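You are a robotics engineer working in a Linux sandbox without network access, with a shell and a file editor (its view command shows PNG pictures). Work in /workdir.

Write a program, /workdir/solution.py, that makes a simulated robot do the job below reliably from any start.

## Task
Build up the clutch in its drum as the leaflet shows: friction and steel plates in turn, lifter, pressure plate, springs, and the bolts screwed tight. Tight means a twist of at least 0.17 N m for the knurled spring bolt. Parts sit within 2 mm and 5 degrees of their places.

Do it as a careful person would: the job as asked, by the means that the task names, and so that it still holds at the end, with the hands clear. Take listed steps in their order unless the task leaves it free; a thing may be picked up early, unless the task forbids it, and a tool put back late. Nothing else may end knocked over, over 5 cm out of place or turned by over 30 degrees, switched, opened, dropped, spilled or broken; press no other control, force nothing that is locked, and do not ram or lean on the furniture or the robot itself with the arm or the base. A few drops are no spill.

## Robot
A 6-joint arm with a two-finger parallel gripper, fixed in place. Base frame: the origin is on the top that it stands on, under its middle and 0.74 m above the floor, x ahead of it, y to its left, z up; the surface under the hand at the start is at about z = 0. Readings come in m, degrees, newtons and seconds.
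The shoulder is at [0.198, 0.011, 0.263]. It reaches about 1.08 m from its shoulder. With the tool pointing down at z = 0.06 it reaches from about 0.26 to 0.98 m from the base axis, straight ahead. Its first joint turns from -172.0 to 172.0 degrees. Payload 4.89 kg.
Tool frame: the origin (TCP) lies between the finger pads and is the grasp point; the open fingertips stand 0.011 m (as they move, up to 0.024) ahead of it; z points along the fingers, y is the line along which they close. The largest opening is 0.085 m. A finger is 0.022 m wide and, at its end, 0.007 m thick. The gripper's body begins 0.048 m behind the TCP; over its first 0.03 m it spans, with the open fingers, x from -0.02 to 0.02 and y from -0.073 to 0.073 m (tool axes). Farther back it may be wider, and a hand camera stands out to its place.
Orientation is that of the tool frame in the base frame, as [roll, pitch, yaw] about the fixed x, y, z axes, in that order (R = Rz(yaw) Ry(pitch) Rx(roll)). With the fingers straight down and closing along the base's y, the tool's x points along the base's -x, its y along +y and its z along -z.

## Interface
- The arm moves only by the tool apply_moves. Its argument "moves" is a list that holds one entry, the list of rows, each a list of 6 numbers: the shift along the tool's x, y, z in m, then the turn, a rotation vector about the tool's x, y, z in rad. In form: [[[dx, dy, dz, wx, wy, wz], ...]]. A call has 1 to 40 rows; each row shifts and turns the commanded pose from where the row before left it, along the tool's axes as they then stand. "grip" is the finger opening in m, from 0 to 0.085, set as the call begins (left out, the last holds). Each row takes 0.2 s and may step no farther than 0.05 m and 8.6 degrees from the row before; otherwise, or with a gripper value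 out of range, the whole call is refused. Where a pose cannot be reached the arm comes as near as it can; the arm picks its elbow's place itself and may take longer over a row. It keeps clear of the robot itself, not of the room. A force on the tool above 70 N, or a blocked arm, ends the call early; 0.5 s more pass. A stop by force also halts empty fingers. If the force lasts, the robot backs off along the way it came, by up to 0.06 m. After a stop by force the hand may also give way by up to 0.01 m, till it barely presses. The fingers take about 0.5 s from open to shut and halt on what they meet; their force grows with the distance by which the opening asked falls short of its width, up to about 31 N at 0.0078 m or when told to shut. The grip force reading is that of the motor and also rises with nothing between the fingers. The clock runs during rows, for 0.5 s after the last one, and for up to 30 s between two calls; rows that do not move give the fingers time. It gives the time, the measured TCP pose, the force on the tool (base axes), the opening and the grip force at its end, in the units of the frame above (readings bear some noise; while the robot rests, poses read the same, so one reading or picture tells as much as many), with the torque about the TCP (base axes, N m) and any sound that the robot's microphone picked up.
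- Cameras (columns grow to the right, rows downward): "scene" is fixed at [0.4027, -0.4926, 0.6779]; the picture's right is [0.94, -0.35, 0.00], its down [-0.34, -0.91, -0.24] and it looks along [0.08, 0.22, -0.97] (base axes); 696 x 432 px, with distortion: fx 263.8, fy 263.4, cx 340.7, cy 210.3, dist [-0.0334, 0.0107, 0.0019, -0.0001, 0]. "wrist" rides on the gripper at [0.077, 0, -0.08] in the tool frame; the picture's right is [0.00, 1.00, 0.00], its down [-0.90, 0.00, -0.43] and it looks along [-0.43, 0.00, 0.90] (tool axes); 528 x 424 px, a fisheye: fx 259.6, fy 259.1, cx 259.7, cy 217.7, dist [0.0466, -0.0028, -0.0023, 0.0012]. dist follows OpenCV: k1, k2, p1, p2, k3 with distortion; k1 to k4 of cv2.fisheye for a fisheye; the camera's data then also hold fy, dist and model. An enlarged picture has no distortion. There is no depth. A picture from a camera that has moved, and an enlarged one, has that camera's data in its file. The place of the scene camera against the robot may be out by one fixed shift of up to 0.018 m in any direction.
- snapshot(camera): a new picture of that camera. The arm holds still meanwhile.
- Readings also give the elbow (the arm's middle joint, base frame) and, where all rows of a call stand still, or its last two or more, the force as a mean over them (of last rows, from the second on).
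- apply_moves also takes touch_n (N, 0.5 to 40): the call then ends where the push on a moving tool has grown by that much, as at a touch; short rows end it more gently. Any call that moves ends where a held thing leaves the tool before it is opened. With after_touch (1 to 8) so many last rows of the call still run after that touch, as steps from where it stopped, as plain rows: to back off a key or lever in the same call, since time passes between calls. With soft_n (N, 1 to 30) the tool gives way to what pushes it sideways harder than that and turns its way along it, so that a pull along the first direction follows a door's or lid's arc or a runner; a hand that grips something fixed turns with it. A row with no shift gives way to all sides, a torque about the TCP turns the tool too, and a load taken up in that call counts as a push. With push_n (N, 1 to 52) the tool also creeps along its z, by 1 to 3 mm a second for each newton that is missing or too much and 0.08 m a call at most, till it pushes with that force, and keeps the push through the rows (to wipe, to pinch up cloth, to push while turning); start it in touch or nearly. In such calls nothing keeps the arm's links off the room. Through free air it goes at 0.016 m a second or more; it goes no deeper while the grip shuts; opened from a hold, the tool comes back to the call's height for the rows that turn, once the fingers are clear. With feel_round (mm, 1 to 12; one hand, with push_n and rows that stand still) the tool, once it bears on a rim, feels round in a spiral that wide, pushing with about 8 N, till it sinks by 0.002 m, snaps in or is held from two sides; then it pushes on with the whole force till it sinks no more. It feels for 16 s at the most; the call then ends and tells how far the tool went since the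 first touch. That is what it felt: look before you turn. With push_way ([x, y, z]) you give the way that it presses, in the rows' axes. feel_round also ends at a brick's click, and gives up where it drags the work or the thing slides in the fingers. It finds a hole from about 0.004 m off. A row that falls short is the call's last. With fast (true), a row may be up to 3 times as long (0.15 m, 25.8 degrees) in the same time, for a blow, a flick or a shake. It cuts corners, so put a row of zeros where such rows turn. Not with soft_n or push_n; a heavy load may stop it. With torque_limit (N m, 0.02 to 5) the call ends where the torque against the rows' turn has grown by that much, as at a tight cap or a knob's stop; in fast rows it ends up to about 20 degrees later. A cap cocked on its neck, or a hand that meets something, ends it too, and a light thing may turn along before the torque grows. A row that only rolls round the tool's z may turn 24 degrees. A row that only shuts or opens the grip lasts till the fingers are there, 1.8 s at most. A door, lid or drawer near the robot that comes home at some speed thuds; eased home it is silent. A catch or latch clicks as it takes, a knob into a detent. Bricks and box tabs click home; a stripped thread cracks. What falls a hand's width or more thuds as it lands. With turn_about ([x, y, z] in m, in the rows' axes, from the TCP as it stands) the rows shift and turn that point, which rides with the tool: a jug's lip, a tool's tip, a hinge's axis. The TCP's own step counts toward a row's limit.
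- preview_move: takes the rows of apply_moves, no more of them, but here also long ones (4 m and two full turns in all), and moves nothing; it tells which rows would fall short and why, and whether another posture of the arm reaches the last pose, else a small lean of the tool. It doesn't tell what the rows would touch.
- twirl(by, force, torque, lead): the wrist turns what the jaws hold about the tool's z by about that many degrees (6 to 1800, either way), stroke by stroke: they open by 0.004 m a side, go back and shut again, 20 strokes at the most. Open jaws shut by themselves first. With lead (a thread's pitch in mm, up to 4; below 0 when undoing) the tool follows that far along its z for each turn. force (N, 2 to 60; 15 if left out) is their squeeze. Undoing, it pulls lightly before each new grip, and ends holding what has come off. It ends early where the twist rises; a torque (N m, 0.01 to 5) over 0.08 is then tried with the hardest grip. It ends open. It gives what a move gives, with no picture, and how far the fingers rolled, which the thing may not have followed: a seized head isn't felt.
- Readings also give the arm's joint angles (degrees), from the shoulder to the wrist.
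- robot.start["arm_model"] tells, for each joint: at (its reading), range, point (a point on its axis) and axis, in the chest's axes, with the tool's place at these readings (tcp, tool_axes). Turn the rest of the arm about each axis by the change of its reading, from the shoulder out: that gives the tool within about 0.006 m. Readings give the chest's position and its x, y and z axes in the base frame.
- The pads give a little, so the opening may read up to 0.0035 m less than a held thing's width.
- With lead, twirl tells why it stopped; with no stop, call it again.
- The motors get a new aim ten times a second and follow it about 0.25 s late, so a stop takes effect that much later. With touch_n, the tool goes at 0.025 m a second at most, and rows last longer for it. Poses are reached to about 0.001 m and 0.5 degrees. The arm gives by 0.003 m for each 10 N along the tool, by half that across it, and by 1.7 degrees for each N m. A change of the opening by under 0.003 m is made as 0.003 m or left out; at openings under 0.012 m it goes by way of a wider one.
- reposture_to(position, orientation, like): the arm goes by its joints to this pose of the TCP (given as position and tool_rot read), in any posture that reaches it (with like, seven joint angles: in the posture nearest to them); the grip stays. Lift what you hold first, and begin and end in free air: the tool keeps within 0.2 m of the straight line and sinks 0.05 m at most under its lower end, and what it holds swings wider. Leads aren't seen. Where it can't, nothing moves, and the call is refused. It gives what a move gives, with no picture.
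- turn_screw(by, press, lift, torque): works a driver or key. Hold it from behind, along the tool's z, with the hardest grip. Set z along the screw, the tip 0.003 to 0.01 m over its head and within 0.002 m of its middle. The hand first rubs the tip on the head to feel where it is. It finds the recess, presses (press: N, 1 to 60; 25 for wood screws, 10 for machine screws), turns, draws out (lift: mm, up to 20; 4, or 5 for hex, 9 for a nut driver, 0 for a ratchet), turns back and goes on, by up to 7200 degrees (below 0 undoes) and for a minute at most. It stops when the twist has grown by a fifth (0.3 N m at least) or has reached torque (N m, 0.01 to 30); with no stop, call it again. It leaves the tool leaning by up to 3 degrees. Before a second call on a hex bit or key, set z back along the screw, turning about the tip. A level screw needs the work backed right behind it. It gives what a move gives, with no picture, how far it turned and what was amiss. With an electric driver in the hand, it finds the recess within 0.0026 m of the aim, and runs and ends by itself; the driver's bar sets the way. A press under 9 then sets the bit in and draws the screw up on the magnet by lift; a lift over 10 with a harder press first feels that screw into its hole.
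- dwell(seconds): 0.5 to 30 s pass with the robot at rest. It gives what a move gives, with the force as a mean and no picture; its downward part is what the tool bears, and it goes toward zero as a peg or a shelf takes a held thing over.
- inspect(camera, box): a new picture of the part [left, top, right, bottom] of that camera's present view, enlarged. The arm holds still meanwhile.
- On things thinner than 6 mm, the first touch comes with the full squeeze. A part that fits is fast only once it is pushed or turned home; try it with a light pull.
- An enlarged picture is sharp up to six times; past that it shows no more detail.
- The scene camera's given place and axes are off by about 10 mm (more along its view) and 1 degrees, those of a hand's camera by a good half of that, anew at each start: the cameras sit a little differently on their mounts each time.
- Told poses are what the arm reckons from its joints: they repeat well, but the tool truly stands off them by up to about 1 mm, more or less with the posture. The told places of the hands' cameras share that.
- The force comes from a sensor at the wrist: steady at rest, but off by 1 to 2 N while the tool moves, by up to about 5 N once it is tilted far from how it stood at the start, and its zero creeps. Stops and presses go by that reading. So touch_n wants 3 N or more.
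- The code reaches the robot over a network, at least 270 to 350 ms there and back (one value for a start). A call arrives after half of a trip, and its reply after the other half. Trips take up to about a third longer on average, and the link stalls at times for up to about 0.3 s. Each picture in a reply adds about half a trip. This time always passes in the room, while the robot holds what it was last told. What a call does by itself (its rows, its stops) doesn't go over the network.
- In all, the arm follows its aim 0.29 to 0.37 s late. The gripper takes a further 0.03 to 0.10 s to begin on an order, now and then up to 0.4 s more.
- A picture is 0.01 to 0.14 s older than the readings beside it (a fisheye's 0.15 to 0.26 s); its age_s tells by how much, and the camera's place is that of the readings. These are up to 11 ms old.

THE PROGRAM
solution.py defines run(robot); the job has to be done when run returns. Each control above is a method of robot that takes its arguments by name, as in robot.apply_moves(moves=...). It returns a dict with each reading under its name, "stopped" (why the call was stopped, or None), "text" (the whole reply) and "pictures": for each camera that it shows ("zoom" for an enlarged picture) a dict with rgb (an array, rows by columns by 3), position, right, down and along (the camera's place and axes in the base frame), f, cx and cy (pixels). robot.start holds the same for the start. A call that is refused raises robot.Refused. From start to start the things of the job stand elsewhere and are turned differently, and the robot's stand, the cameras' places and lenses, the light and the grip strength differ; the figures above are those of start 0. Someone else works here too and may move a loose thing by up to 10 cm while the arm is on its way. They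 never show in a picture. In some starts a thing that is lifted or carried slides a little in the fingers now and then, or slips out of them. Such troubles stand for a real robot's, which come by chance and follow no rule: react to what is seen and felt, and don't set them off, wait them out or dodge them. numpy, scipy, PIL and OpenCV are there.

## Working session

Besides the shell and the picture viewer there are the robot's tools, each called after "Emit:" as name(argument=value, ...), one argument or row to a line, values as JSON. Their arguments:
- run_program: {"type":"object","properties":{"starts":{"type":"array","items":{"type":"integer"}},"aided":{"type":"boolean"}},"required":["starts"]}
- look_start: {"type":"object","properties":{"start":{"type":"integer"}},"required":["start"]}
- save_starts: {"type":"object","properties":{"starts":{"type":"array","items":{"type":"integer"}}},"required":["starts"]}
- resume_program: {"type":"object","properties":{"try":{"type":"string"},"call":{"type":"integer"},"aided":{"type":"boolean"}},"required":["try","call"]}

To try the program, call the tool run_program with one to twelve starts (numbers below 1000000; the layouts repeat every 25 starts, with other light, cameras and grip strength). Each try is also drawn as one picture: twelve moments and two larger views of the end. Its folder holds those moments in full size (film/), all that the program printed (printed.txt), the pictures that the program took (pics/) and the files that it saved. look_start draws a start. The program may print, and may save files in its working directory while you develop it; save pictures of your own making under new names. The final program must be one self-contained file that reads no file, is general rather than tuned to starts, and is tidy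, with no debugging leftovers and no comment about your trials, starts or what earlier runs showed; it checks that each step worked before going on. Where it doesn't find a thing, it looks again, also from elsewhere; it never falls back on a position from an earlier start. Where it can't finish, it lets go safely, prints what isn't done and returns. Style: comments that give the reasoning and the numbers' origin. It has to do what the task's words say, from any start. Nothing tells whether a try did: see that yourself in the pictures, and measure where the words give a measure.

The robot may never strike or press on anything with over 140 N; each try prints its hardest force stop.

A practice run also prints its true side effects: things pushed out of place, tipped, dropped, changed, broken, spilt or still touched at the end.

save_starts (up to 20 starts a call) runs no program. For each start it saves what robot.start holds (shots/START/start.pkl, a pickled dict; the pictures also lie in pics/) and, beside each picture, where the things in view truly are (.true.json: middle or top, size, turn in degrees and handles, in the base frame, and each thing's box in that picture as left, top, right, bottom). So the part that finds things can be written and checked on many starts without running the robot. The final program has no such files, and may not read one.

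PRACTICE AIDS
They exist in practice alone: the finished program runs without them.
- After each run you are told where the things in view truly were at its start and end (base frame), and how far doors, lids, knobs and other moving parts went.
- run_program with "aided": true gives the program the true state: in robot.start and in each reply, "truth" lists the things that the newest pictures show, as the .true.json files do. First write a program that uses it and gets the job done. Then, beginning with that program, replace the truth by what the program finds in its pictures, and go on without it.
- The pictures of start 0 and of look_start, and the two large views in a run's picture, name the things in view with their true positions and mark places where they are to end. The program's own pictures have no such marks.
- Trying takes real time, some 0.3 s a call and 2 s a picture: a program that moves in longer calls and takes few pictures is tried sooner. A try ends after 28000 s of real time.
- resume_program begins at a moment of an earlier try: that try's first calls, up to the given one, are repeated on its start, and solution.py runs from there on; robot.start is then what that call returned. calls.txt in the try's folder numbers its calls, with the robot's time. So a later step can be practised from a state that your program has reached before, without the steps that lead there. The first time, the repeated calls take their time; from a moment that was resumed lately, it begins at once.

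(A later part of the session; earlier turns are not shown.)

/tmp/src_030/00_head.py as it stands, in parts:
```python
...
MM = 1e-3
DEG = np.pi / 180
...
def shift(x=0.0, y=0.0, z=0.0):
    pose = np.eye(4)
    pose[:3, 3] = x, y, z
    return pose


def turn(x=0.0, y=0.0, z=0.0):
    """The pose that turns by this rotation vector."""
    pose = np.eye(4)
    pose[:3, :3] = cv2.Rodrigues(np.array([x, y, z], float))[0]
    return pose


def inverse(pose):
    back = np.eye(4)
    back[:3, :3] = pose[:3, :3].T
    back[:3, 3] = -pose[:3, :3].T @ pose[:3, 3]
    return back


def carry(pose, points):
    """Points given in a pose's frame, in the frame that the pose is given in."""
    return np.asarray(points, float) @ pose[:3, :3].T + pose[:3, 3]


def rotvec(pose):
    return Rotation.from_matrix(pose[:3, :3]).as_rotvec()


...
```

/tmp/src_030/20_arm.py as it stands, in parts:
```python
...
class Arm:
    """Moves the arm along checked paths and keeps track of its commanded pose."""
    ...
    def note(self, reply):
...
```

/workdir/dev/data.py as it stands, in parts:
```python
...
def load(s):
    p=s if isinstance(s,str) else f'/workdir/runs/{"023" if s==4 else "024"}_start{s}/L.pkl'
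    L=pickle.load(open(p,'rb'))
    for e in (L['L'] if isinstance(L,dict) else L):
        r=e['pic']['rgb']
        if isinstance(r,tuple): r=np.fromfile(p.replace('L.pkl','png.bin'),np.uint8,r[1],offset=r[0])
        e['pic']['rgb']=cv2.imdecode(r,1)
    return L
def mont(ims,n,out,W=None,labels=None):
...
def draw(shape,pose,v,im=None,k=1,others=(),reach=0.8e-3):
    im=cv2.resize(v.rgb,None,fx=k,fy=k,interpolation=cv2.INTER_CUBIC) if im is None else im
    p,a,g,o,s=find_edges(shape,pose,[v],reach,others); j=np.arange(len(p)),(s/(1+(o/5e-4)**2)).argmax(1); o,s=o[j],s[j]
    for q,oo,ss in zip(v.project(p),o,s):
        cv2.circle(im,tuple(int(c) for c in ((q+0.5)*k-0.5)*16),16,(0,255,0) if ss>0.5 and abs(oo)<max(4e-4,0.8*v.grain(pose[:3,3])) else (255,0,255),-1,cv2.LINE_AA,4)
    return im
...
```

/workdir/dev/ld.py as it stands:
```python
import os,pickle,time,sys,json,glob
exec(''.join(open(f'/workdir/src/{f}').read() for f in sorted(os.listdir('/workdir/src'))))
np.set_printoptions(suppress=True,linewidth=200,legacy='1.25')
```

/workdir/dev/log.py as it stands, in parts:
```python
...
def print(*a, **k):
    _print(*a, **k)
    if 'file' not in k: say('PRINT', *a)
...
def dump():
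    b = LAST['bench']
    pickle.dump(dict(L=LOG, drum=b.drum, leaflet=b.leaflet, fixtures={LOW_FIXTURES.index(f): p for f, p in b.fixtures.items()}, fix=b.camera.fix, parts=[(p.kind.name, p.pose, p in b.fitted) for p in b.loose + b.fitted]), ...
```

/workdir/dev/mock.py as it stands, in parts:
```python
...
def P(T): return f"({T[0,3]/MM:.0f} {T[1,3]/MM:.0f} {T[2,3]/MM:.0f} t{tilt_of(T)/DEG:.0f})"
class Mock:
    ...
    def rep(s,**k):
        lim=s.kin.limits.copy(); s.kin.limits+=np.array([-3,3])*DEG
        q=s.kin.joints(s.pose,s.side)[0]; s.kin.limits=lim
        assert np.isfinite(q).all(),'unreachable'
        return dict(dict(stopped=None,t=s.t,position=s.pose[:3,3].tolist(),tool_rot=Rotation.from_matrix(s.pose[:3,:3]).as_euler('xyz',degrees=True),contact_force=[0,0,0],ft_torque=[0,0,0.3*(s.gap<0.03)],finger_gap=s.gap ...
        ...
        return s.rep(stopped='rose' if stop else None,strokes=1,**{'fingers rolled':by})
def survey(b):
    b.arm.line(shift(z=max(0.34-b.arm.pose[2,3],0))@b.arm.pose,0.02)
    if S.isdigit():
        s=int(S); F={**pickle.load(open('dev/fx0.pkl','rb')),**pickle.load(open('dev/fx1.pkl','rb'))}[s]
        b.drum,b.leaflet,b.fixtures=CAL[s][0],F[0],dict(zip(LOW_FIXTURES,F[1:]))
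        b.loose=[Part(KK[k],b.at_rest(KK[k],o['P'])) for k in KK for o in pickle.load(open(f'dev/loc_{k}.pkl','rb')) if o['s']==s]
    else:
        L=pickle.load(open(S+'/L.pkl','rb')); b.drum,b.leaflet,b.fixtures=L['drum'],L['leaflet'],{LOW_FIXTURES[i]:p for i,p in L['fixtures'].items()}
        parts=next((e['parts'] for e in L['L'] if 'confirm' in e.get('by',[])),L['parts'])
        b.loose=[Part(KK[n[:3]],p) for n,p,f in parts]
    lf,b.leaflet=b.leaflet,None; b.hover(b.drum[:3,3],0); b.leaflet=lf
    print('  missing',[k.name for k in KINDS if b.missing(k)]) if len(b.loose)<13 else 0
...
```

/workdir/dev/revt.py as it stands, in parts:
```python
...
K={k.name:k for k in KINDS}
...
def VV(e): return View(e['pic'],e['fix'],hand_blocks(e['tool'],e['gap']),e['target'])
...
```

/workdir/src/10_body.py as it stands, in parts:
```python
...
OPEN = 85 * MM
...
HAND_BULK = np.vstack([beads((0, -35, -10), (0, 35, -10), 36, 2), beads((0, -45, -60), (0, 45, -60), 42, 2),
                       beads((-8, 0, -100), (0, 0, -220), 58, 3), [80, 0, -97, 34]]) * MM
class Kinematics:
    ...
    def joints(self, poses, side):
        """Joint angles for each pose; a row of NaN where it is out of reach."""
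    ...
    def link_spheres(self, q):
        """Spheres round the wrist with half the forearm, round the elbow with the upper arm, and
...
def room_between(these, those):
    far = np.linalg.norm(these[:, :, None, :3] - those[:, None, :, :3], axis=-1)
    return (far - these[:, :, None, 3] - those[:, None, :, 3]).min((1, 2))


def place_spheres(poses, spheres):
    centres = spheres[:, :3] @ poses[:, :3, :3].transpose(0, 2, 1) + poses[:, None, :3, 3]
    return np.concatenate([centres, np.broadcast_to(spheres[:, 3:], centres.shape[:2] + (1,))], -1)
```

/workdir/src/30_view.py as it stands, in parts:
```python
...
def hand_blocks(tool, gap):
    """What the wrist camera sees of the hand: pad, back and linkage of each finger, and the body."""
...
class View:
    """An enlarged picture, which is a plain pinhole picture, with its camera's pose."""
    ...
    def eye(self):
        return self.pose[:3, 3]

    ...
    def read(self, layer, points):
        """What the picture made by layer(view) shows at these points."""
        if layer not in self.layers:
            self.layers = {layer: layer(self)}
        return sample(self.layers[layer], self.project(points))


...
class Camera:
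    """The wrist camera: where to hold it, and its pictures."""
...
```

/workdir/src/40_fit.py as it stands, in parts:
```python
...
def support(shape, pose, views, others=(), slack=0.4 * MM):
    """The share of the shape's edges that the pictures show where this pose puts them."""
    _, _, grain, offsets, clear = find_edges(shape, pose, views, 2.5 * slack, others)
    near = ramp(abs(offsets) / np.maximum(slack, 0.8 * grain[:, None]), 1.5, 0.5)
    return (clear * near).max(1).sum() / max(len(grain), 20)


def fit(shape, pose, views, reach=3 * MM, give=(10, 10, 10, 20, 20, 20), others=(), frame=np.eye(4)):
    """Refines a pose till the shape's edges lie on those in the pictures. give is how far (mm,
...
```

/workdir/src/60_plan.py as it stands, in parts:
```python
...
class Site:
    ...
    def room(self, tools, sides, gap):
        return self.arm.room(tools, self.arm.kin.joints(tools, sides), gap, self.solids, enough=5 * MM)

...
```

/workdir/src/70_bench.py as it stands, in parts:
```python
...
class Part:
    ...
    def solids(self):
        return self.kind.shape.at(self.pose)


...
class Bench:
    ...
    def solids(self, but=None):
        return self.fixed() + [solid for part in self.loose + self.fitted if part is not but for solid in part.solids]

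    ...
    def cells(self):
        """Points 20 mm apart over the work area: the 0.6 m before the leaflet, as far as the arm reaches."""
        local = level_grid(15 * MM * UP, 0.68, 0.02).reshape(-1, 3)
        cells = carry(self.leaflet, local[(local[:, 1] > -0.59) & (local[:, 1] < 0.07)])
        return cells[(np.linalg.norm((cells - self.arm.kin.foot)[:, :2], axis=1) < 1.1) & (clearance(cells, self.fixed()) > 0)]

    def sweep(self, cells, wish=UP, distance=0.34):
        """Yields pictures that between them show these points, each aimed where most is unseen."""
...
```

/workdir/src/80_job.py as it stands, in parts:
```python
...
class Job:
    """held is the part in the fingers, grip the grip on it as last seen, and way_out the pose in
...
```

```bash
cd /workdir; export OMP_NUM_THREADS=1; cat > dev/short.py <<'EOF'
src=open('/workdir/dev/mock.py').read(); exec(src[:src.index('def survey(b)')])
L=load('runs/031_start60/L.pkl'); E=L['L']
R=Mock(pickle.load(open('shots/10/start.pkl','rb'))); J=Job(R); b=J.bench; a=J.arm
b.drum,b.leaflet=L['drum'],L['leaflet']; J.camera.fix=L['fix']
for e in E[-6:]: print(P(e['tool']),(e['q']/DEG).round(),(e['target']/MM).round(),carry(inverse(b.leaflet),e['target']).round(2))
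i0=next(i for i,e in enumerate(E) if 'sweep' in e.get('by',[]))
it=iter(E[i0:])
def setp(e): R.pose=e['tool']; R.side=np.sign(e['q'][4]); a.note(R.rep())
setp(E[i0-1]); J.camera.told_mount=inverse(E[-1]['tool'])@View(E[-1]['pic']).told; J.camera.told_mount[:3,:3]=Camera(Arm(R)).told_mount[:3,:3]
def shoot(t,r):
    e=next(it); print('want',(t/MM).round(),P(a.pose),'was',(e['target']/MM).round()); setp(e); return View(e['pic'],e['fix'],hand_blocks(e['tool'],e['gap']),e['target'])
J.camera.shoot=shoot
_t=a._take
def tk(route,goal,grip=None):
    global RT; RT=route; _t(route,goal,grip)
a._take=tk
try: list(b.sweep(b.cells()))
except RuntimeError: pass
q=a.kin.joints(RT,a.side); outer,upper,base=a.kin.link_spheres(q); inner=np.concatenate([upper,base],1); bulk=place_spheres(RT,HAND_BULK)
for T,qq,*r in zip(RT,q,room_between(bulk,inner),room_between(outer[:,4::2],inner)-0.015,room_between(bulk[:,-1:],outer[:,:8])+0.012,a.room(RT,q,OPEN,b.solids(),enough=0.1)): print(P(T),(qq/DEG).round(),(np.array(r)/MM).round())
EOF
python dev/short.py
```

```text
(244 -496 171 t154) [-89.  25.  98.  99.  81.  91.] [ 310. -450.   30.] [ 0.   -0.22  0.03]
(53 -258 262 t171) [-133.  -41.  142.   99.   82.   78.] [ 112. -288.   15.] [-0.16 -0.42  0.02]
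(40 -852 263 t171) [-103.   56.   32.   86.   81.   77.] [ 106. -848.   15.] [ 0.4  -0.42  0.02]
(437 -37 262 t171) [-32. -12. 128. 110.  83.  59.] [435.  29.  15.] [-0.48 -0.1   0.02]
(409 -762 263 t171) [-77.  47.  51. 104.  83. 134.] [ 467. -792.   15.] [ 0.34 -0.06  0.02]
(352 -381 262 t171) [-72.  -2. 122. 126.  84. 138.] [ 410. -411.   15.] [-0.04 -0.12  0.02]
want [ 112. -288.   15.] (54 -258 262 t171) was [ 112. -288.   15.]
want [ 106. -848.   15.] (41 -851 262 t171) was [ 106. -848.   15.]
want [435.  29.  15.] (437 -37 262 t171) was [435.  29.  15.]
want [ 467. -792.   15.] (409 -761 262 t171) was [ 467. -792.   15.]
want [ 410. -411.   15.] (353 -380 262 t171) was [ 410. -411.   15.]
(352 -381 262 t171) [-72.  -2. 122. 126.  83. 138.] [304. 173. 184.  94.]
(357 -374 262 t171) [-71.  -2. 122. 126.  84. 137.] [301. 172. 184.  96.]
(367 -358 262 t171) [-69.  -3. 123. 126.  84. 135.] [294. 170. 184. 100.]
(381 -334 262 t172) [-66.  -4. 123. 125.  84. 131.] [283. 167. 183. 100.]
(393 -309 262 t172) [-63.  -5. 124. 124.  84. 127.] [273. 164. 183. 100.]
(404 -284 262 t173) [-60.  -6. 125. 124.  84. 123.] [263. 161. 182. 100.]
(413 -259 262 t173) [-57.  -7. 126. 123.  84. 119.] [253. 158. 181. 100.]
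(420 -234 262 t174) [-54.  -8. 127. 122.  85. 115.] [243. 155. 180. 100.]
(425 -208 262 t174) [-51.  -9. 127. 121.  85. 111.] [233. 153. 178. 100.]
(429 -183 262 t174) [-48. -10. 128. 120.  85. 107.] [224. 150. 177. 100.]
(431 -158 262 t175) [-45. -11. 129. 120.  85. 103.] [215. 147. 175. 100.]
(432 -133 262 t175) [-42. -13. 130. 119.  85.  99.] [206. 144. 173. 100.]
(431 -108 262 t175) [-40. -14. 130. 118.  86.  95.] [197. 140. 171. 100.]
(428 -84 262 t176) [-37. -15. 131. 117.  86.  92.] [189. 137. 169. 100.]
(424 -61 262 t176) [-34. -16. 132. 116.  86.  88.] [181. 134. 166. 100.]
(419 -38 262 t176) [-31. -17. 132. 115.  86.  84.] [173. 132. 164. 100.]
(412 -16 262 t176) [-28. -19. 133. 114.  86.  80.] [166. 129. 161. 100.]
(404 5 262 t177) [-25. -20. 134. 113.  87.  76.] [158. 126. 158. 100.]
(395 25 262 t177) [-22. -21. 134. 112.  87.  72.] [151. 123. 155. 100.]
(384 45 262 t177) [-19. -23. 135. 111.  87.  68.] [144. 121. 152. 100.]
(373 63 262 t177) [-16. -24. 135. 109.  87.  64.] [136. 118. 149. 100.]
(360 80 262 t176) [-13. -25. 136. 108.  87.  60.] [129. 116. 145. 100.]
(347 96 262 t176) [-10. -26. 137. 107.  88.  56.] [123. 114. 142. 100.]
(332 111 262 t176) [ -7. -28. 137. 106.  88.  52.] [116. 112. 139. 100.]
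(317 125 262 t176) [ -4. -29. 138. 105.  88.  49.] [110. 109. 135.  94.]
(302 138 262 t175) [ -1. -31. 138. 103.  88.  45.] [104. 108. 131.  89.]
(285 149 262 t175) [  2. -32. 139. 102.  88.  41.] [ 98. 106. 128.  83.]
(268 159 262 t175) [  5. -33. 139. 100.  89.  37.] [ 88. 104. 124.  77.]
(251 167 262 t174) [  8. -35. 139.  99.  89.  33.] [ 79. 102. 121.  70.]
(234 174 262 t174) [ 11. -36. 140.  98.  89.  29.] [ 69. 101. 117.  64.]
(216 180 262 t174) [ 14. -38. 140.  96.  89.  25.] [ 61. 100. 113.  58.]
(198 184 262 t173) [ 17. -39. 141.  95.  89.  21.] [ 53.  98. 110.  52.]
(180 187 262 t173) [ 20. -41. 141.  93.  90.  17.] [ 46.  97. 106.  46.]
(162 189 262 t172) [ 23. -42. 141.  91.  90.  13.] [ 39.  96. 103.  39.]
(145 190 262 t172) [ 26. -44. 142.  90.  90.  10.] [34. 96. 99. 34.]
(127 189 262 t171) [ 29. -45. 142.  88.  90.   6.] [29. 95. 96. 29.]
(116 187 262 t171) [ 31. -46. 142.  87.  90.   3.] [27. 95. 94. 27.]
(111 187 262 t171) [ 32. -47. 142.  86.  90.   2.] [26. 94. 93. 26.]
```

```bash
cd /workdir; export OMP_NUM_THREADS=1; cat > /tmp/d.py <<'EOF'
exec(open('/workdir/dev/data.py').read())
import glob
for f in sorted(glob.glob('runs/0[23][901]_start*/L.pkl')):
    L=pickle.load(open(f,'rb'))
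    if not isinstance(L,dict) or L.get('leaflet') is None: continue
    E=L['L']; i=next((i for i,e in enumerate(E) if 'confirm' in e.get('by',[])),len(E))
    T=[t for e in E[:i] for t in e['truth'] if any(k in t['name'] for k in ('bolt','spring','lifter','plate'))]
    if not T: continue
    c=carry(inverse(L['leaflet']),[t['centre'] for t in T]); s=carry(inverse(L['leaflet']),[t['centre'] for t in T if 'plate' not in t['name']])
    print(f[5:-6],'all x',c[:,0].min().round(2),c[:,0].max().round(2),'y',c[:,1].min().round(2),c[:,1].max().round(2),'small x',s[:,0].min().round(2),s[:,0].max().round(2),'robot',carry(inverse(L['leaflet']),[0,0,0]).round(2)[:2],'sweep',sum('sweep' in e.get('by',[]) for e in E[:i]),'pics',i)
EOF
python /tmp/d.py; for s in 52 55 68; do grep -B4 -A8 "PRINT Setback" runs/031_start$s/log.txt | cut -c1-200; done
```

```text
029_start3 all x -0.41 0.42 y -0.45 -0.06 small x -0.03 0.26 robot [ 0.45 -0.53] sweep 10 pics 49
029_start4 all x -0.4 0.44 y -0.42 -0.08 small x -0.08 0.44 robot [-0.5  -0.53] sweep 12 pics 51
029_start6 all x -0.39 0.39 y -0.42 -0.1 small x -0.03 0.26 robot [-0.45 -0.53] sweep 9 pics 48
030_start10 all x -0.41 0.42 y -0.41 0.0 small x 0.05 0.4 robot [-0.45 -0.53] sweep 10 pics 73
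030_start13 all x -0.42 0.44 y -0.37 -0.04 small x -0.06 0.44 robot [ 0.05 -0.53] sweep 12 pics 51
030_start15 all x -0.39 0.43 y -0.47 -0.05 small x 0.04 0.43 robot [-0.5  -0.53] sweep 9 pics 50
030_start23 all x -0.4 0.44 y -0.49 -0.02 small x 0.03 0.37 robot [ 0.55 -0.53] sweep 12 pics 71
030_start7 all x -0.28 0.47 y -0.49 -0.04 small x 0.05 0.39 robot [-0.47 -0.53] sweep 9 pics 48
030_start8 all x -0.38 0.52 y -0.49 -0.09 small x -0.03 0.39 robot [ 0.35 -0.53] sweep 13 pics 52
030_start9 all x -0.4 0.45 y -0.43 -0.1 small x 0.02 0.33 robot [ 0.6  -0.48] sweep 8 pics 47
031_start50 all x -0.42 0.46 y -0.44 -0.08 small x -0.03 0.46 robot [ 0.52 -0.48] sweep 9 pics 48
031_start51 all x -0.42 0.39 y -0.41 -0.05 small x -0.0 0.36 robot [ 0.54 -0.53] sweep 10 pics 49
031_start52 all x -0.37 0.47 y -0.4 -0.08 small x -0.02 0.37 robot [ 0.55 -0.53] sweep 9 pics 48
031_start55 all x -0.41 0.47 y -0.42 -0.06 small x -0.0 0.36 robot [ 0.5  -0.48] sweep 9 pics 48
031_start60 all x -0.41 0.42 y -0.41 0.01 small x 0.06 0.41 robot [-0.45 -0.53] sweep 5 pics 18
031_start61 all x -0.37 0.48 y -0.49 0.05 small x -0.16 0.33 robot [-0.5  -0.53] sweep 9 pics 48
031_start62 all x -0.38 0.47 y -0.5 -0.1 small x -0.06 0.43 robot [-0.55 -0.54] sweep 10 pics 57
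031_start64 all x -0.41 0.42 y -0.48 0.03 small x 0.06 0.42 robot [-0.5  -0.53] sweep 11 pics 50
031_start66 all x -0.4 0.45 y -0.4 -0.03 small x -0.1 0.4 robot [ 0.6  -0.48] sweep 10 pics 49
031_start67 all x -0.4 0.42 y -0.45 -0.08 small x 0.08 0.33 robot [ 0.55 -0.53] sweep 10 pics 53
031_start68 all x -0.45 0.47 y -0.45 -0.06 small x -0.11 0.41 robot [ 0.43 -0.54] sweep 8 pics 49
031_start69 all x -0.4 0.47 y -0.46 -0.08 small x -0.04 0.28 robot [-0.45 -0.53] sweep 8 pics 47
956 c410 p102   plan bolt(415.5 -140.5 11.8 y-151 t90){err [-0.4 -0.4 -0.2] y29 t90} -> Move(1.8 w24 g0.6 <0.9 lean40 cam+0.6 s-1 way1.0> <0.3 lean50 cam-0.8 s1 way1.0>)
956 c410 p102 > take bolt(387.3 -281.0 19.9 y-47 t90){err [-1.8 -2.3 -0.1] y43 t90} Move(1.0 w24 g0.6 <0.1 lean40 cam+0.6 s1 way1.0> <0.3 lean50 cam-0.8 s1 way1.0>)
962 c412 p103     confirm 0.94 2.3 0.2
962 c412 p103 ! take Trouble a bolt is not where it was seen
962 c412 p103 PRINT Setback: a bolt is not where it was seen.
962 c412 p103 > find_again bolt [ 387.3 -281.    16. ]
969 c416 p105   examine [bolt] [ 387.3 -281.    16. ] -> bolt(388.9 -279.8 19.8 y-47 t90){err [-0.2 -1.1 -0.2] y43 t90}
969 c416 p105   plan bolt(415.5 -140.5 11.8 y-151 t90){err [-0.4 -0.4 -0.2] y29 t90} -> Move(1.8 w24 g0.6 <0.9 lean40 cam+0.6 s-1 way1.0> <0.3 lean50 cam-0.8 s1 way1.0>)
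969 c416 p105   plan bolt(388.9 -279.8 19.8 y-47 t90){err [-0.2 -1.1 -0.2] y43 t90} -> Move(1.0 w24 g0.6 <0.1 lean40 cam+0.6 s1 way1.0> <0.3 lean50 cam-0.8 s1 way1.0>)
969 c416 p105 > take bolt(388.9 -279.8 19.8 y-47 t90){err [-0.2 -1.1 -0.2] y43 t90} Move(1.0 w24 g0.6 <0.1 lean40 cam+0.6 s1 way1.0> <0.3 lean50 cam-0.8 s1 way1.0>)
978 c418 p106     confirm 0.95 0.2 0.0
983 c419 p106    . apply_moves  [ 394.8 -285.5   44.9] F [-1.0, 1.9, -1.2] Tz 0.06 gap 33.5  
992 c425 p106    . apply_moves  [ 393.9 -286.4   34.7] F [-1.1, 2.3, -1.0] Tz 0.1 gap 33.5  
1036 c398 p102   plan bolt(239.4 299.4 20.0 y-31 t90){err [31.4 64.8  3. ] y-97 t66} -> Move(1.0 w24 g0.6 <0.1 lean40 cam-0.6 s1 way1.0> <0.3 lean50 cam+0.8 s1 way1.0>)
1036 c398 p102 > take bolt(239.4 299.4 20.0 y-31 t90){err [31.4 64.8  3. ] y-97 t66} Move(1.0 w24 g0.6 <0.1 lean40 cam-0.6 s1 way1.0> <0.3 lean50 cam+0.8 s1 way1.0>)
1046 c400 p103     confirm 0.15 4.3 0.3
1046 c400 p103 ! take Trouble a bolt is not where it was seen
1046 c400 p103 PRINT Setback: a bolt is not where it was seen.
1046 c400 p103 > find_again bolt [239.4 299.4  16. ]
1054 c404 p105   examine [bolt] [239.4 299.4  16. ] -> None
1062 c406 p106 > gather [View]
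1071 c410 p108   examine [bolt] [190.6 244.2  15. ] -> bolt(189.7 243.6 20.6 y158 t66){err [-0.4 -0.  -0.6] y-97 t66}
1071 c410 p108   plan bolt(104.9 135.4 11.8 y-48 t90){err [-0.1  0.2 -0.2] y132 t90} -> None
1071 c410 p108   plan bolt(401.8 412.3 11.7 y-51 t90){err [-0.8  0.4 -0.3] y129 t90} -> Move(1.3 w24 g0.6 <0.0 lean30 cam-0.5 s1 way1.0> <0.6 lean60 cam+0.9 s1 way1.0>)
1071 c410 p108   plan bolt(189.7 243.6 20.6 y158 t66){err [-0.4 -0.  -0.6] y-97 t66} -> Move(3.0 w24 g1.1 <1.8 lean38 cam+0.6 s1 way1.0> <0.0 lean30 cam-0.5 s1 way1.0>)
1071 c410 p108 > take bolt(401.8 412.3 11.7 y-51 t90){err [-0.8  0.4 -0.3] y129 t90} Move(1.3 w24 g0.6 <0.0 lean30 cam-0.5 s1 way1.0> <0.6 lean60 cam+0.9 s1 way1.0>)
--
1247 c481 p120     hold [0.9  0.76 0.76 0.2 ] [ 0.7 -0.1  0.6] [-0.  0.  0.] {err [-0.7  0.4 -0.4] y-138 t90} {err [-0.  -0.1 -0.2] y-138 t90} (93.9 157.0 50.7 y116 t90)
1247 c481 p120 > put (40.2 539.2 12.0 y135 t90)
1250 c482 p120    . apply_moves  [ 53.8 195.   68.3] F [0.7, -0.3, -0.8] Tz -0.07 gap 0.0 stopped in row 6: the held thing left the tool; th 
1250 c482 p120 ! put Slipped the part left the fingers
1250 c482 p120 PRINT Setback: the part left the fingers.
1250 c482 p120 > find_again bolt [ 57.7 181.8  16. ]
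1257 c486 p122   examine [bolt] [ 57.7 181.8  16. ] -> bolt(61.8 183.8 12.3 y-63 t66){err [-0.6 -0.7 -0.9] y144 t66}
1257 c486 p122   plan bolt(61.8 183.8 12.3 y-63 t66){err [-0.6 -0.7 -0.9] y144 t66} -> Move(3.0 w24 g0.8 <1.6 lean15 cam+0.1 s-1 way1.0> <0.6 lean60 cam-0.9 s1 way1.0>)
1257 c486 p122 > take bolt(61.8 183.8 12.3 y-63 t66){err [-0.6 -0.7 -0.9] y144 t66} Move(1.0 w24 g0.6 <0.3 lean44 cam-0.7 s1 way1.0> <0.0 lean20 cam-0.3 s1 way1.0>)
1273 c488 p123     confirm 0.99 0.2 0.8
1279 c490 p123    . apply_moves  [ 55.1 196.6  35.1] F [0.5, 0.0, 0.0] Tz -0.05 gap 34.6  
1289 c496 p123    . apply_moves  [ 56.1 197.   26.2] F [0.4, -0.2, -0.2] Tz -0.03 gap 34.6  
1291 c497 p123    . apply_moves {'grip': 0.0} [ 56.1 197.1  26.2] F [0.4, 0.0, -0.2] Tz -0.05 gap 23.0  
1051 c415 p108   plan bolt(350.6 93.9 11.9 y119 t90){err [ 8.7 64.7 -0.1] y-14 t90} -> Move(1.5 w24 g0.6 <0.6 lean40 cam-0.6 s1 way0.9> <0.3 lean50 cam+0.8 s1 way1.0>)
1051 c415 p108 > take bolt(350.6 93.9 11.9 y119 t90){err [ 8.7 64.7 -0.1] y-14 t90} Move(1.5 w24 g0.6 <0.6 lean40 cam-0.6 s1 way0.9> <0.3 lean50 cam+0.8 s1 way1.0>)
1057 c417 p109     confirm 0.08 2.1 1.0
1057 c417 p109 ! take Trouble a bolt is not where it was seen
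1057 c417 p109 PRINT Setback: a bolt is not where it was seen.
1057 c417 p109 > find_again bolt [350.6  93.9  11.9]
1064 c421 p111   examine [bolt] [350.6  93.9  11.9] -> None
1072 c423 p112 > gather [View]
1080 c427 p114   examine [bolt] [349.8  29.2  15. ] -> bolt(349.3 29.6 11.7 y75 t90){err [-0.3 -0.6 -0.3] y-14 t90}
1080 c427 p114   plan bolt(471.8 103.2 11.8 y-15 t90){err [-0.3 -0.  -0.2] y165 t90} -> None
1080 c427 p114   plan bolt(349.3 29.6 11.7 y75 t90){err [-0.3 -0.6 -0.3] y-14 t90} -> Move(1.1 w24 g0.6 <0.2 lean40 cam-0.6 s1 way1.0> <0.3 lean50 cam+0.8 s1 way1.0>)
1080 c427 p114 > take bolt(349.3 29.6 11.7 y75 t90){err [-0.3 -0.6 -0.3] y-14 t90} Move(1.1 w24 g0.6 <0.2 lean40 cam-0.6 s1 way1.0> <0.3 lean50 cam+0.8 s1 way1.0>)
1088 c429 p115     confirm 0.86 0.4 0.6
```

```bash
cd /workdir; export OMP_NUM_THREADS=1; grep -h " hold " runs/031_start*/log.txt | python -c "
import sys,re
for l in sys.stdin:
    m=re.findall(r'err \[([^\]]*)\]',l)
    if m and max(sum(float(x)**2 for x in k.split()) for k in m)>2.0**2: print(l.strip()[:220])
"; cat > /tmp/d.py <<'EOF'
exec(open('/workdir/dev/revt.py').read())
L=load('runs/031_start50/L.pkl'); ims=[]
for i in (127,128):
    e=L['L'][i]; v=VV(e); kind=K[e['kind']]; hold=e['hold']
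    v.pose=inverse(e['tool'])@v.pose; v.hand=hand_blocks(np.eye(4),e['gap']); v.target=hold[:3,3]
    sight = turn(y=np.arctan2(*(hold[:3, 3] - v.eye)[::2]))
    t=min((t for t in e['truth'] if 'bolt' in t['name']),key=lambda t:np.linalg.norm(t['centre']-e['tool'][:3,3])); c=carry(inverse(e['tool']),t['centre'])
    print('true',(sight[:3,:3].T@(c-carry(hold,[0,0,-0.0105]))/MM).round(1))
    for d in (-4,-2,0,2,4,6,8):
        R=[fit(kind.shape,shift(*sight[:3,:3]@[x*MM,0,d*MM])@hold,[v],3*MM,(4,0.1,0.15,0.5,4,0.5),frame=sight) for x in (0,4,-4)]
        S=[support(kind.shape,p,[v],slack=0.6*MM) for p in R]; p=R[np.argmax(S)]
        print(d,np.round(S,2),round(support(kind.shape,p,[v],slack=0.3*MM),2),(sight[:3,:3].T@(carry(p,[0,0,-0.0105])-c)/MM).round(1),(rotvec(p@inverse(hold))/DEG).round())
        if d in (0,6): ims.append(draw(kind.shape,p,v))
mont(ims,2,'/tmp/a.png')
EOF
python /tmp/d.py
```

```text
1185 c453 p117     hold [0.95 0.78 0.78 0.78] [0.1 0.1 0.1] [0. 0. 0.] {err [ 2.8 -2.5  0.6] y45 t89} {err [ 2.8 -2.5  0.5] y45 t89} (64.8 -259.5 50.5 y135 t91)
1196 c456 p118     hold [0.8  0.76 0.76 0.76] [-0.2  0.  -0.1] [0. 0. 0.] {err [-2.7  0.5  0.9] y-90 t89} {err [-2.7  0.6  1.1] y-90 t89} (599.3 -44.4 54.1 y-0 t91)
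1323 c514 p128     hold [0.39 0.51 0.5  0.26] [ 1.  -0.   0.8] [ 0. -3. -0.] {err [-0.2  6.   2.1] y104 t7} {err [-0.3  5.7  0.8] y104 t7} (499.7 -289.7 132.3 y-90 t3)
544 c192 p65     hold [0.82 0.93 0.93 0.93] [0.9 0.7 0.6] [ 0. -0.  0.] {err [ 0.5  2.  -0.2] y-128 t0} {err [ 0.4  0.8 -0.7] y-128 t0} (962.4 -354.2 59.3 y97 t0)
852 c335 p90     hold [0.67 0.52 0.51 0.53] [0.1 0.1 0.1] [ 0. -0. -0.] {err [ 1.6  0.9 -1.6] y106 t90} {err [ 1.4  0.9 -1.6] y106 t90} (244.4 -331.1 49.4 y15 t81)
859 c337 p91     hold [ 0.34  0.3   0.26 -0.  ] [0.1 0.  0.1] [-0. -0.  0.] {err [1.1 1.2 1.3] y150 t171} {err [1.  1.2 1.1] y150 t171} (550.0 -338.8 115.1 y60 t0)
680 c282 p79     hold [0.69 0.82 0.59 0.86 0.86 0.86 0.62 0.67] [-1.1 -0.1 -0.4] [-1.  1.  6.] {err [-1.7 -0.1  1.8] y2 t1} {err [-0.7 -0.6  1.8] y2 t1} (77.3 -455.6 62.8 y-27 t1)
836 c339 p89     hold [0.36 0.23 0.57 0.19] [5.6 0.  4.2] [ 0.  5. -0.] {err [-4.3 -6.3 -0.2] y146 t90} {err [-0.3 -0.8  1.3] y146 t90} (949.7 -121.8 55.3 y-125 t95)
846 c341 p90     hold [0.83 0.66 0.66 0.66] [-0.1 -0.  -0. ] [ 0.  0. -0.] {err [0.8 0.1 2. ] y-89 t94} {err [0.9 0.1 2. ] y-89 t94} (528.9 -402.9 54.0 y-0 t90)
750 c304 p88     hold [0.61 0.68 0.43 0.68 0.53 0.55 0.6  0.65] [-0.6 -0.1 -1.6] [-3. -1. -3.] {err [-0.1 -0.2  0.6] y123 t0} {err [-0.6 -0.   2.2] y123 t0} (964.4 -484.0 65.2 y-31 t1)
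756 c306 p89     hold [0.72 0.69 0.66 0.54 0.61 0.7  0.65 0.69] [ 0.1 -0.   0. ] [ 0. -0. -0.] {err [-0.5 -0.4  2.5] y-161 t1} {err [-0.6 -0.5  2.3] y-161 t1} (609.4 -168.5 109.3 y45 t1)
797 c314 p90     hold [0.39 0.82 0.82 0.45 0.61 0.71 0.82 0.81] [ 1.1 -0.2  2.7] [-1. -0. -4.] {err [0.4 0.1 2.5] y109 t0} {err [-0.2 -0.3 -0.4] y109 t0} (606.8 169.7 103.6 y-41 t0)
1074 c422 p109     hold [0.36 0.64 0.66 0.18] [ 2.2 -0.1  1.8] [0. 2. 0.] {err [ 5.6  0.2 -0.8] y80 t90} {err [ 4.2  0.9 -3.2] y80 t90} (518.2 140.9 57.8 y-24 t96)
1078 c424 p110     hold [0.75 0.59 0.58 0.59] [-0.1 -0.  -0.1] [0. 0. 0.] {err [ 4.3  1.1 -4.4] y91 t96} {err [ 4.4  1.1 -4.4] y91 t96} (467.4 338.1 52.6 y-0 t90)
1085 c444 p109     hold [0.58 0.69 0.69 0.52] [1.4 0.  1.2] [-0.  2.  0.] {err [ 1.3 -2.6  1.1] y-71 t4} {err [ 1.2 -2.7 -0.6] y-71 t4} (476.1 295.6 130.8 y120 t2)
true [-0.2 -0.3 -0.1]
-4 [0.75 0.75 0.75] 0.68 [ 0.2  0.2 -4.4] [ 0.  3. -0.]
-2 [0.77 0.77 0.77] 0.7 [ 0.2  0.2 -2.2] [ 0.  2. -0.]
0 [0.84 0.84 0.83] 0.75 [0.1 0.2 0. ] [ 0.  0. -0.]
2 [0.87 0.87 0.87] 0.73 [0.1 0.2 2.1] [ 0. -0. -0.]
4 [0.86 0.84 0.85] 0.72 [0.1 0.2 4.3] [ 0. -1. -0.]
6 [0.82 0.82 0.82] 0.69 [0.1 0.2 6.5] [ 0. -3. -0.]
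8 [0.79 0.79 0.79] 0.64 [0.1 0.2 8.8] [ 0. -4. -0.]
true [0.8 0.3 6.3]
-4 [0.6  0.61 0.48] 0.44 [  0.4  -0.2 -10.2] [-0. -1.  0.]
-2 [0.66 0.67 0.51] 0.45 [ 0.4 -0.1 -8.1] [-0. -1.  0.]
0 [0.67 0.67 0.48] 0.5 [ 0.4 -0.2 -5.8] [-0. -3.  0.]
2 [0.72 0.72 0.5 ] 0.53 [ 0.4 -0.2 -3.6] [-0. -4.  0.]
4 [0.82 0.81 0.44] 0.62 [ 0.3 -0.1 -1.3] [-1. -6.  0.]
6 [0.81 0.81 0.47] 0.61 [ 0.2 -0.1  0.7] [-1. -5.  0.]
8 [0.73 0.73 0.47] 0.56 [ 0.1 -0.2  2.8] [-0. -6.  0.]
```

View /tmp/a.png

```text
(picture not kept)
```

```bash
cd /workdir; export OMP_NUM_THREADS=1; cat > dev/depth.py <<'EOF'
exec(open('/workdir/dev/revt.py').read())
import glob
OUT=[]; D=np.arange(-10,10.1,2.5)
for d in sorted(glob.glob('runs/031_*'))[int(sys.argv[1])::2]:
    L=load(d+'/L.pkl')
    for i,e in enumerate(L['L']):
        if 'hold' not in e or not K[e['kind']].small: continue
        v=VV(e); kind=K[e['kind']]; hold=e['hold']; mid=[0,0,{'bolt':-0.0105,'lifter':0.001}.get(kind.name,0)]
        v.pose=inverse(e['tool'])@v.pose; v.hand=hand_blocks(np.eye(4),e['gap']); v.target=hold[:3,3]
        sight = turn(y=np.arctan2(*(hold[:3, 3] - v.eye)[::2]))
        T=[t for t in e['truth'] if {'spring':'clutch spring'}.get(kind.name,kind.name) in t['name'] and np.linalg.norm(t['centre']-e['tool'][:3,3])<0.05]
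        if not T: continue
        off=carry(inverse(e['tool']),T[0]['centre'])-carry(hold,mid); off[1]=0
        hold=shift(*off)@hold
        R=[fit(kind.shape,shift(*sight[:3,2]*x*MM)@hold,[v],3*MM,(4,0.1,0.15,0.5,4,0.5),frame=sight) for x in D]
        OUT.append((kind.name,d,i,np.array([support(kind.shape,p,[v],slack=0.6*MM) for p in R]),abs(sight[:3,2]@hold[:3,2])))
pickle.dump(OUT,open(f'/tmp/dep{sys.argv[1]}.pkl','wb'))
EOF
python dev/depth.py 0 & python dev/depth.py 1; wait; python - <<'EOF'
import pickle,numpy as np
np.set_printoptions(linewidth=200,suppress=True)
O=pickle.load(open('/tmp/dep0.pkl','rb'))+pickle.load(open('/tmp/dep1.pkl','rb')); D=np.arange(-10,10.1,2.5)
for k in ('bolt','spring','lifter'):
    S=np.array([o[3] for o in O if o[0]==k]); print(k,len(S),'mean',S.mean(0).round(2),'argmax',np.bincount(S.argmax(1),minlength=9))
    for pen in (0,0.005,0.01,0.02,1):
        r=[]
        for c in (2,3,4,5,6):
            s=S[:,c-2:c+3]-pen*abs(D[2:7]); e=abs(D[c-2:c+3][s.argmax(1)]); r.append(f'{e.mean():.1f}/{(e>3).mean():.2f}')
        print('  pen',pen,r)
EOF
```

```text
bolt 73 mean [0.65 0.66 0.72 0.79 0.83 0.83 0.8  0.76 0.72] argmax [ 0  0  2  8 23 20  4 10  6]
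  pen 0 ['1.2/0.10', '1.7/0.04', '2.3/0.23', '2.8/0.26', '3.0/0.29']
  pen 0.005 ['1.4/0.10', '1.6/0.04', '1.5/0.12', '2.8/0.18', '3.6/0.33']
  pen 0.01 ['1.8/0.14', '1.7/0.03', '1.1/0.11', '2.8/0.15', '4.0/0.47']
  pen 0.02 ['2.5/0.27', '1.7/0.01', '0.3/0.01', '2.6/0.08', '4.7/0.75']
  pen 1 ['5.0/1.00', '2.5/0.00', '0.0/0.00', '2.5/0.00', '5.0/1.00']
spring 78 mean [0.51 0.56 0.63 0.72 0.75 0.71 0.63 0.58 0.53] argmax [ 0  0  7 21 25 17  1  3  4]
  pen 0 ['1.2/0.09', '1.8/0.09', '1.8/0.10', '2.1/0.09', '1.4/0.10']
  pen 0.005 ['1.6/0.17', '1.5/0.05', '1.2/0.06', '2.0/0.06', '1.9/0.14']
  pen 0.01 ['2.0/0.21', '1.6/0.04', '0.8/0.05', '1.8/0.04', '2.1/0.17']
  pen 0.02 ['2.7/0.36', '1.8/0.03', '0.2/0.01', '1.9/0.03', '2.9/0.37']
  pen 1 ['5.0/1.00', '2.5/0.00', '0.0/0.00', '2.5/0.00', '5.0/1.00']
lifter 28 mean [0.65 0.7  0.76 0.83 0.85 0.84 0.8  0.74 0.71] argmax [ 0  0  0  3 17  5  2  0  1]
  pen 0 ['0.3/0.00', '0.9/0.00', '1.2/0.11', '1.2/0.11', '1.2/0.11']
  pen 0.005 ['0.8/0.04', '1.1/0.00', '0.6/0.00', '1.3/0.07', '1.4/0.14']
  pen 0.01 ['1.5/0.14', '1.3/0.00', '0.5/0.00', '1.9/0.00', '2.6/0.29']
  pen 0.02 ['3.3/0.39', '2.3/0.00', '0.1/0.00', '2.3/0.00', '4.0/0.64']
  pen 1 ['5.0/1.00', '2.5/0.00', '0.0/0.00', '2.5/0.00', '5.0/1.00']
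```

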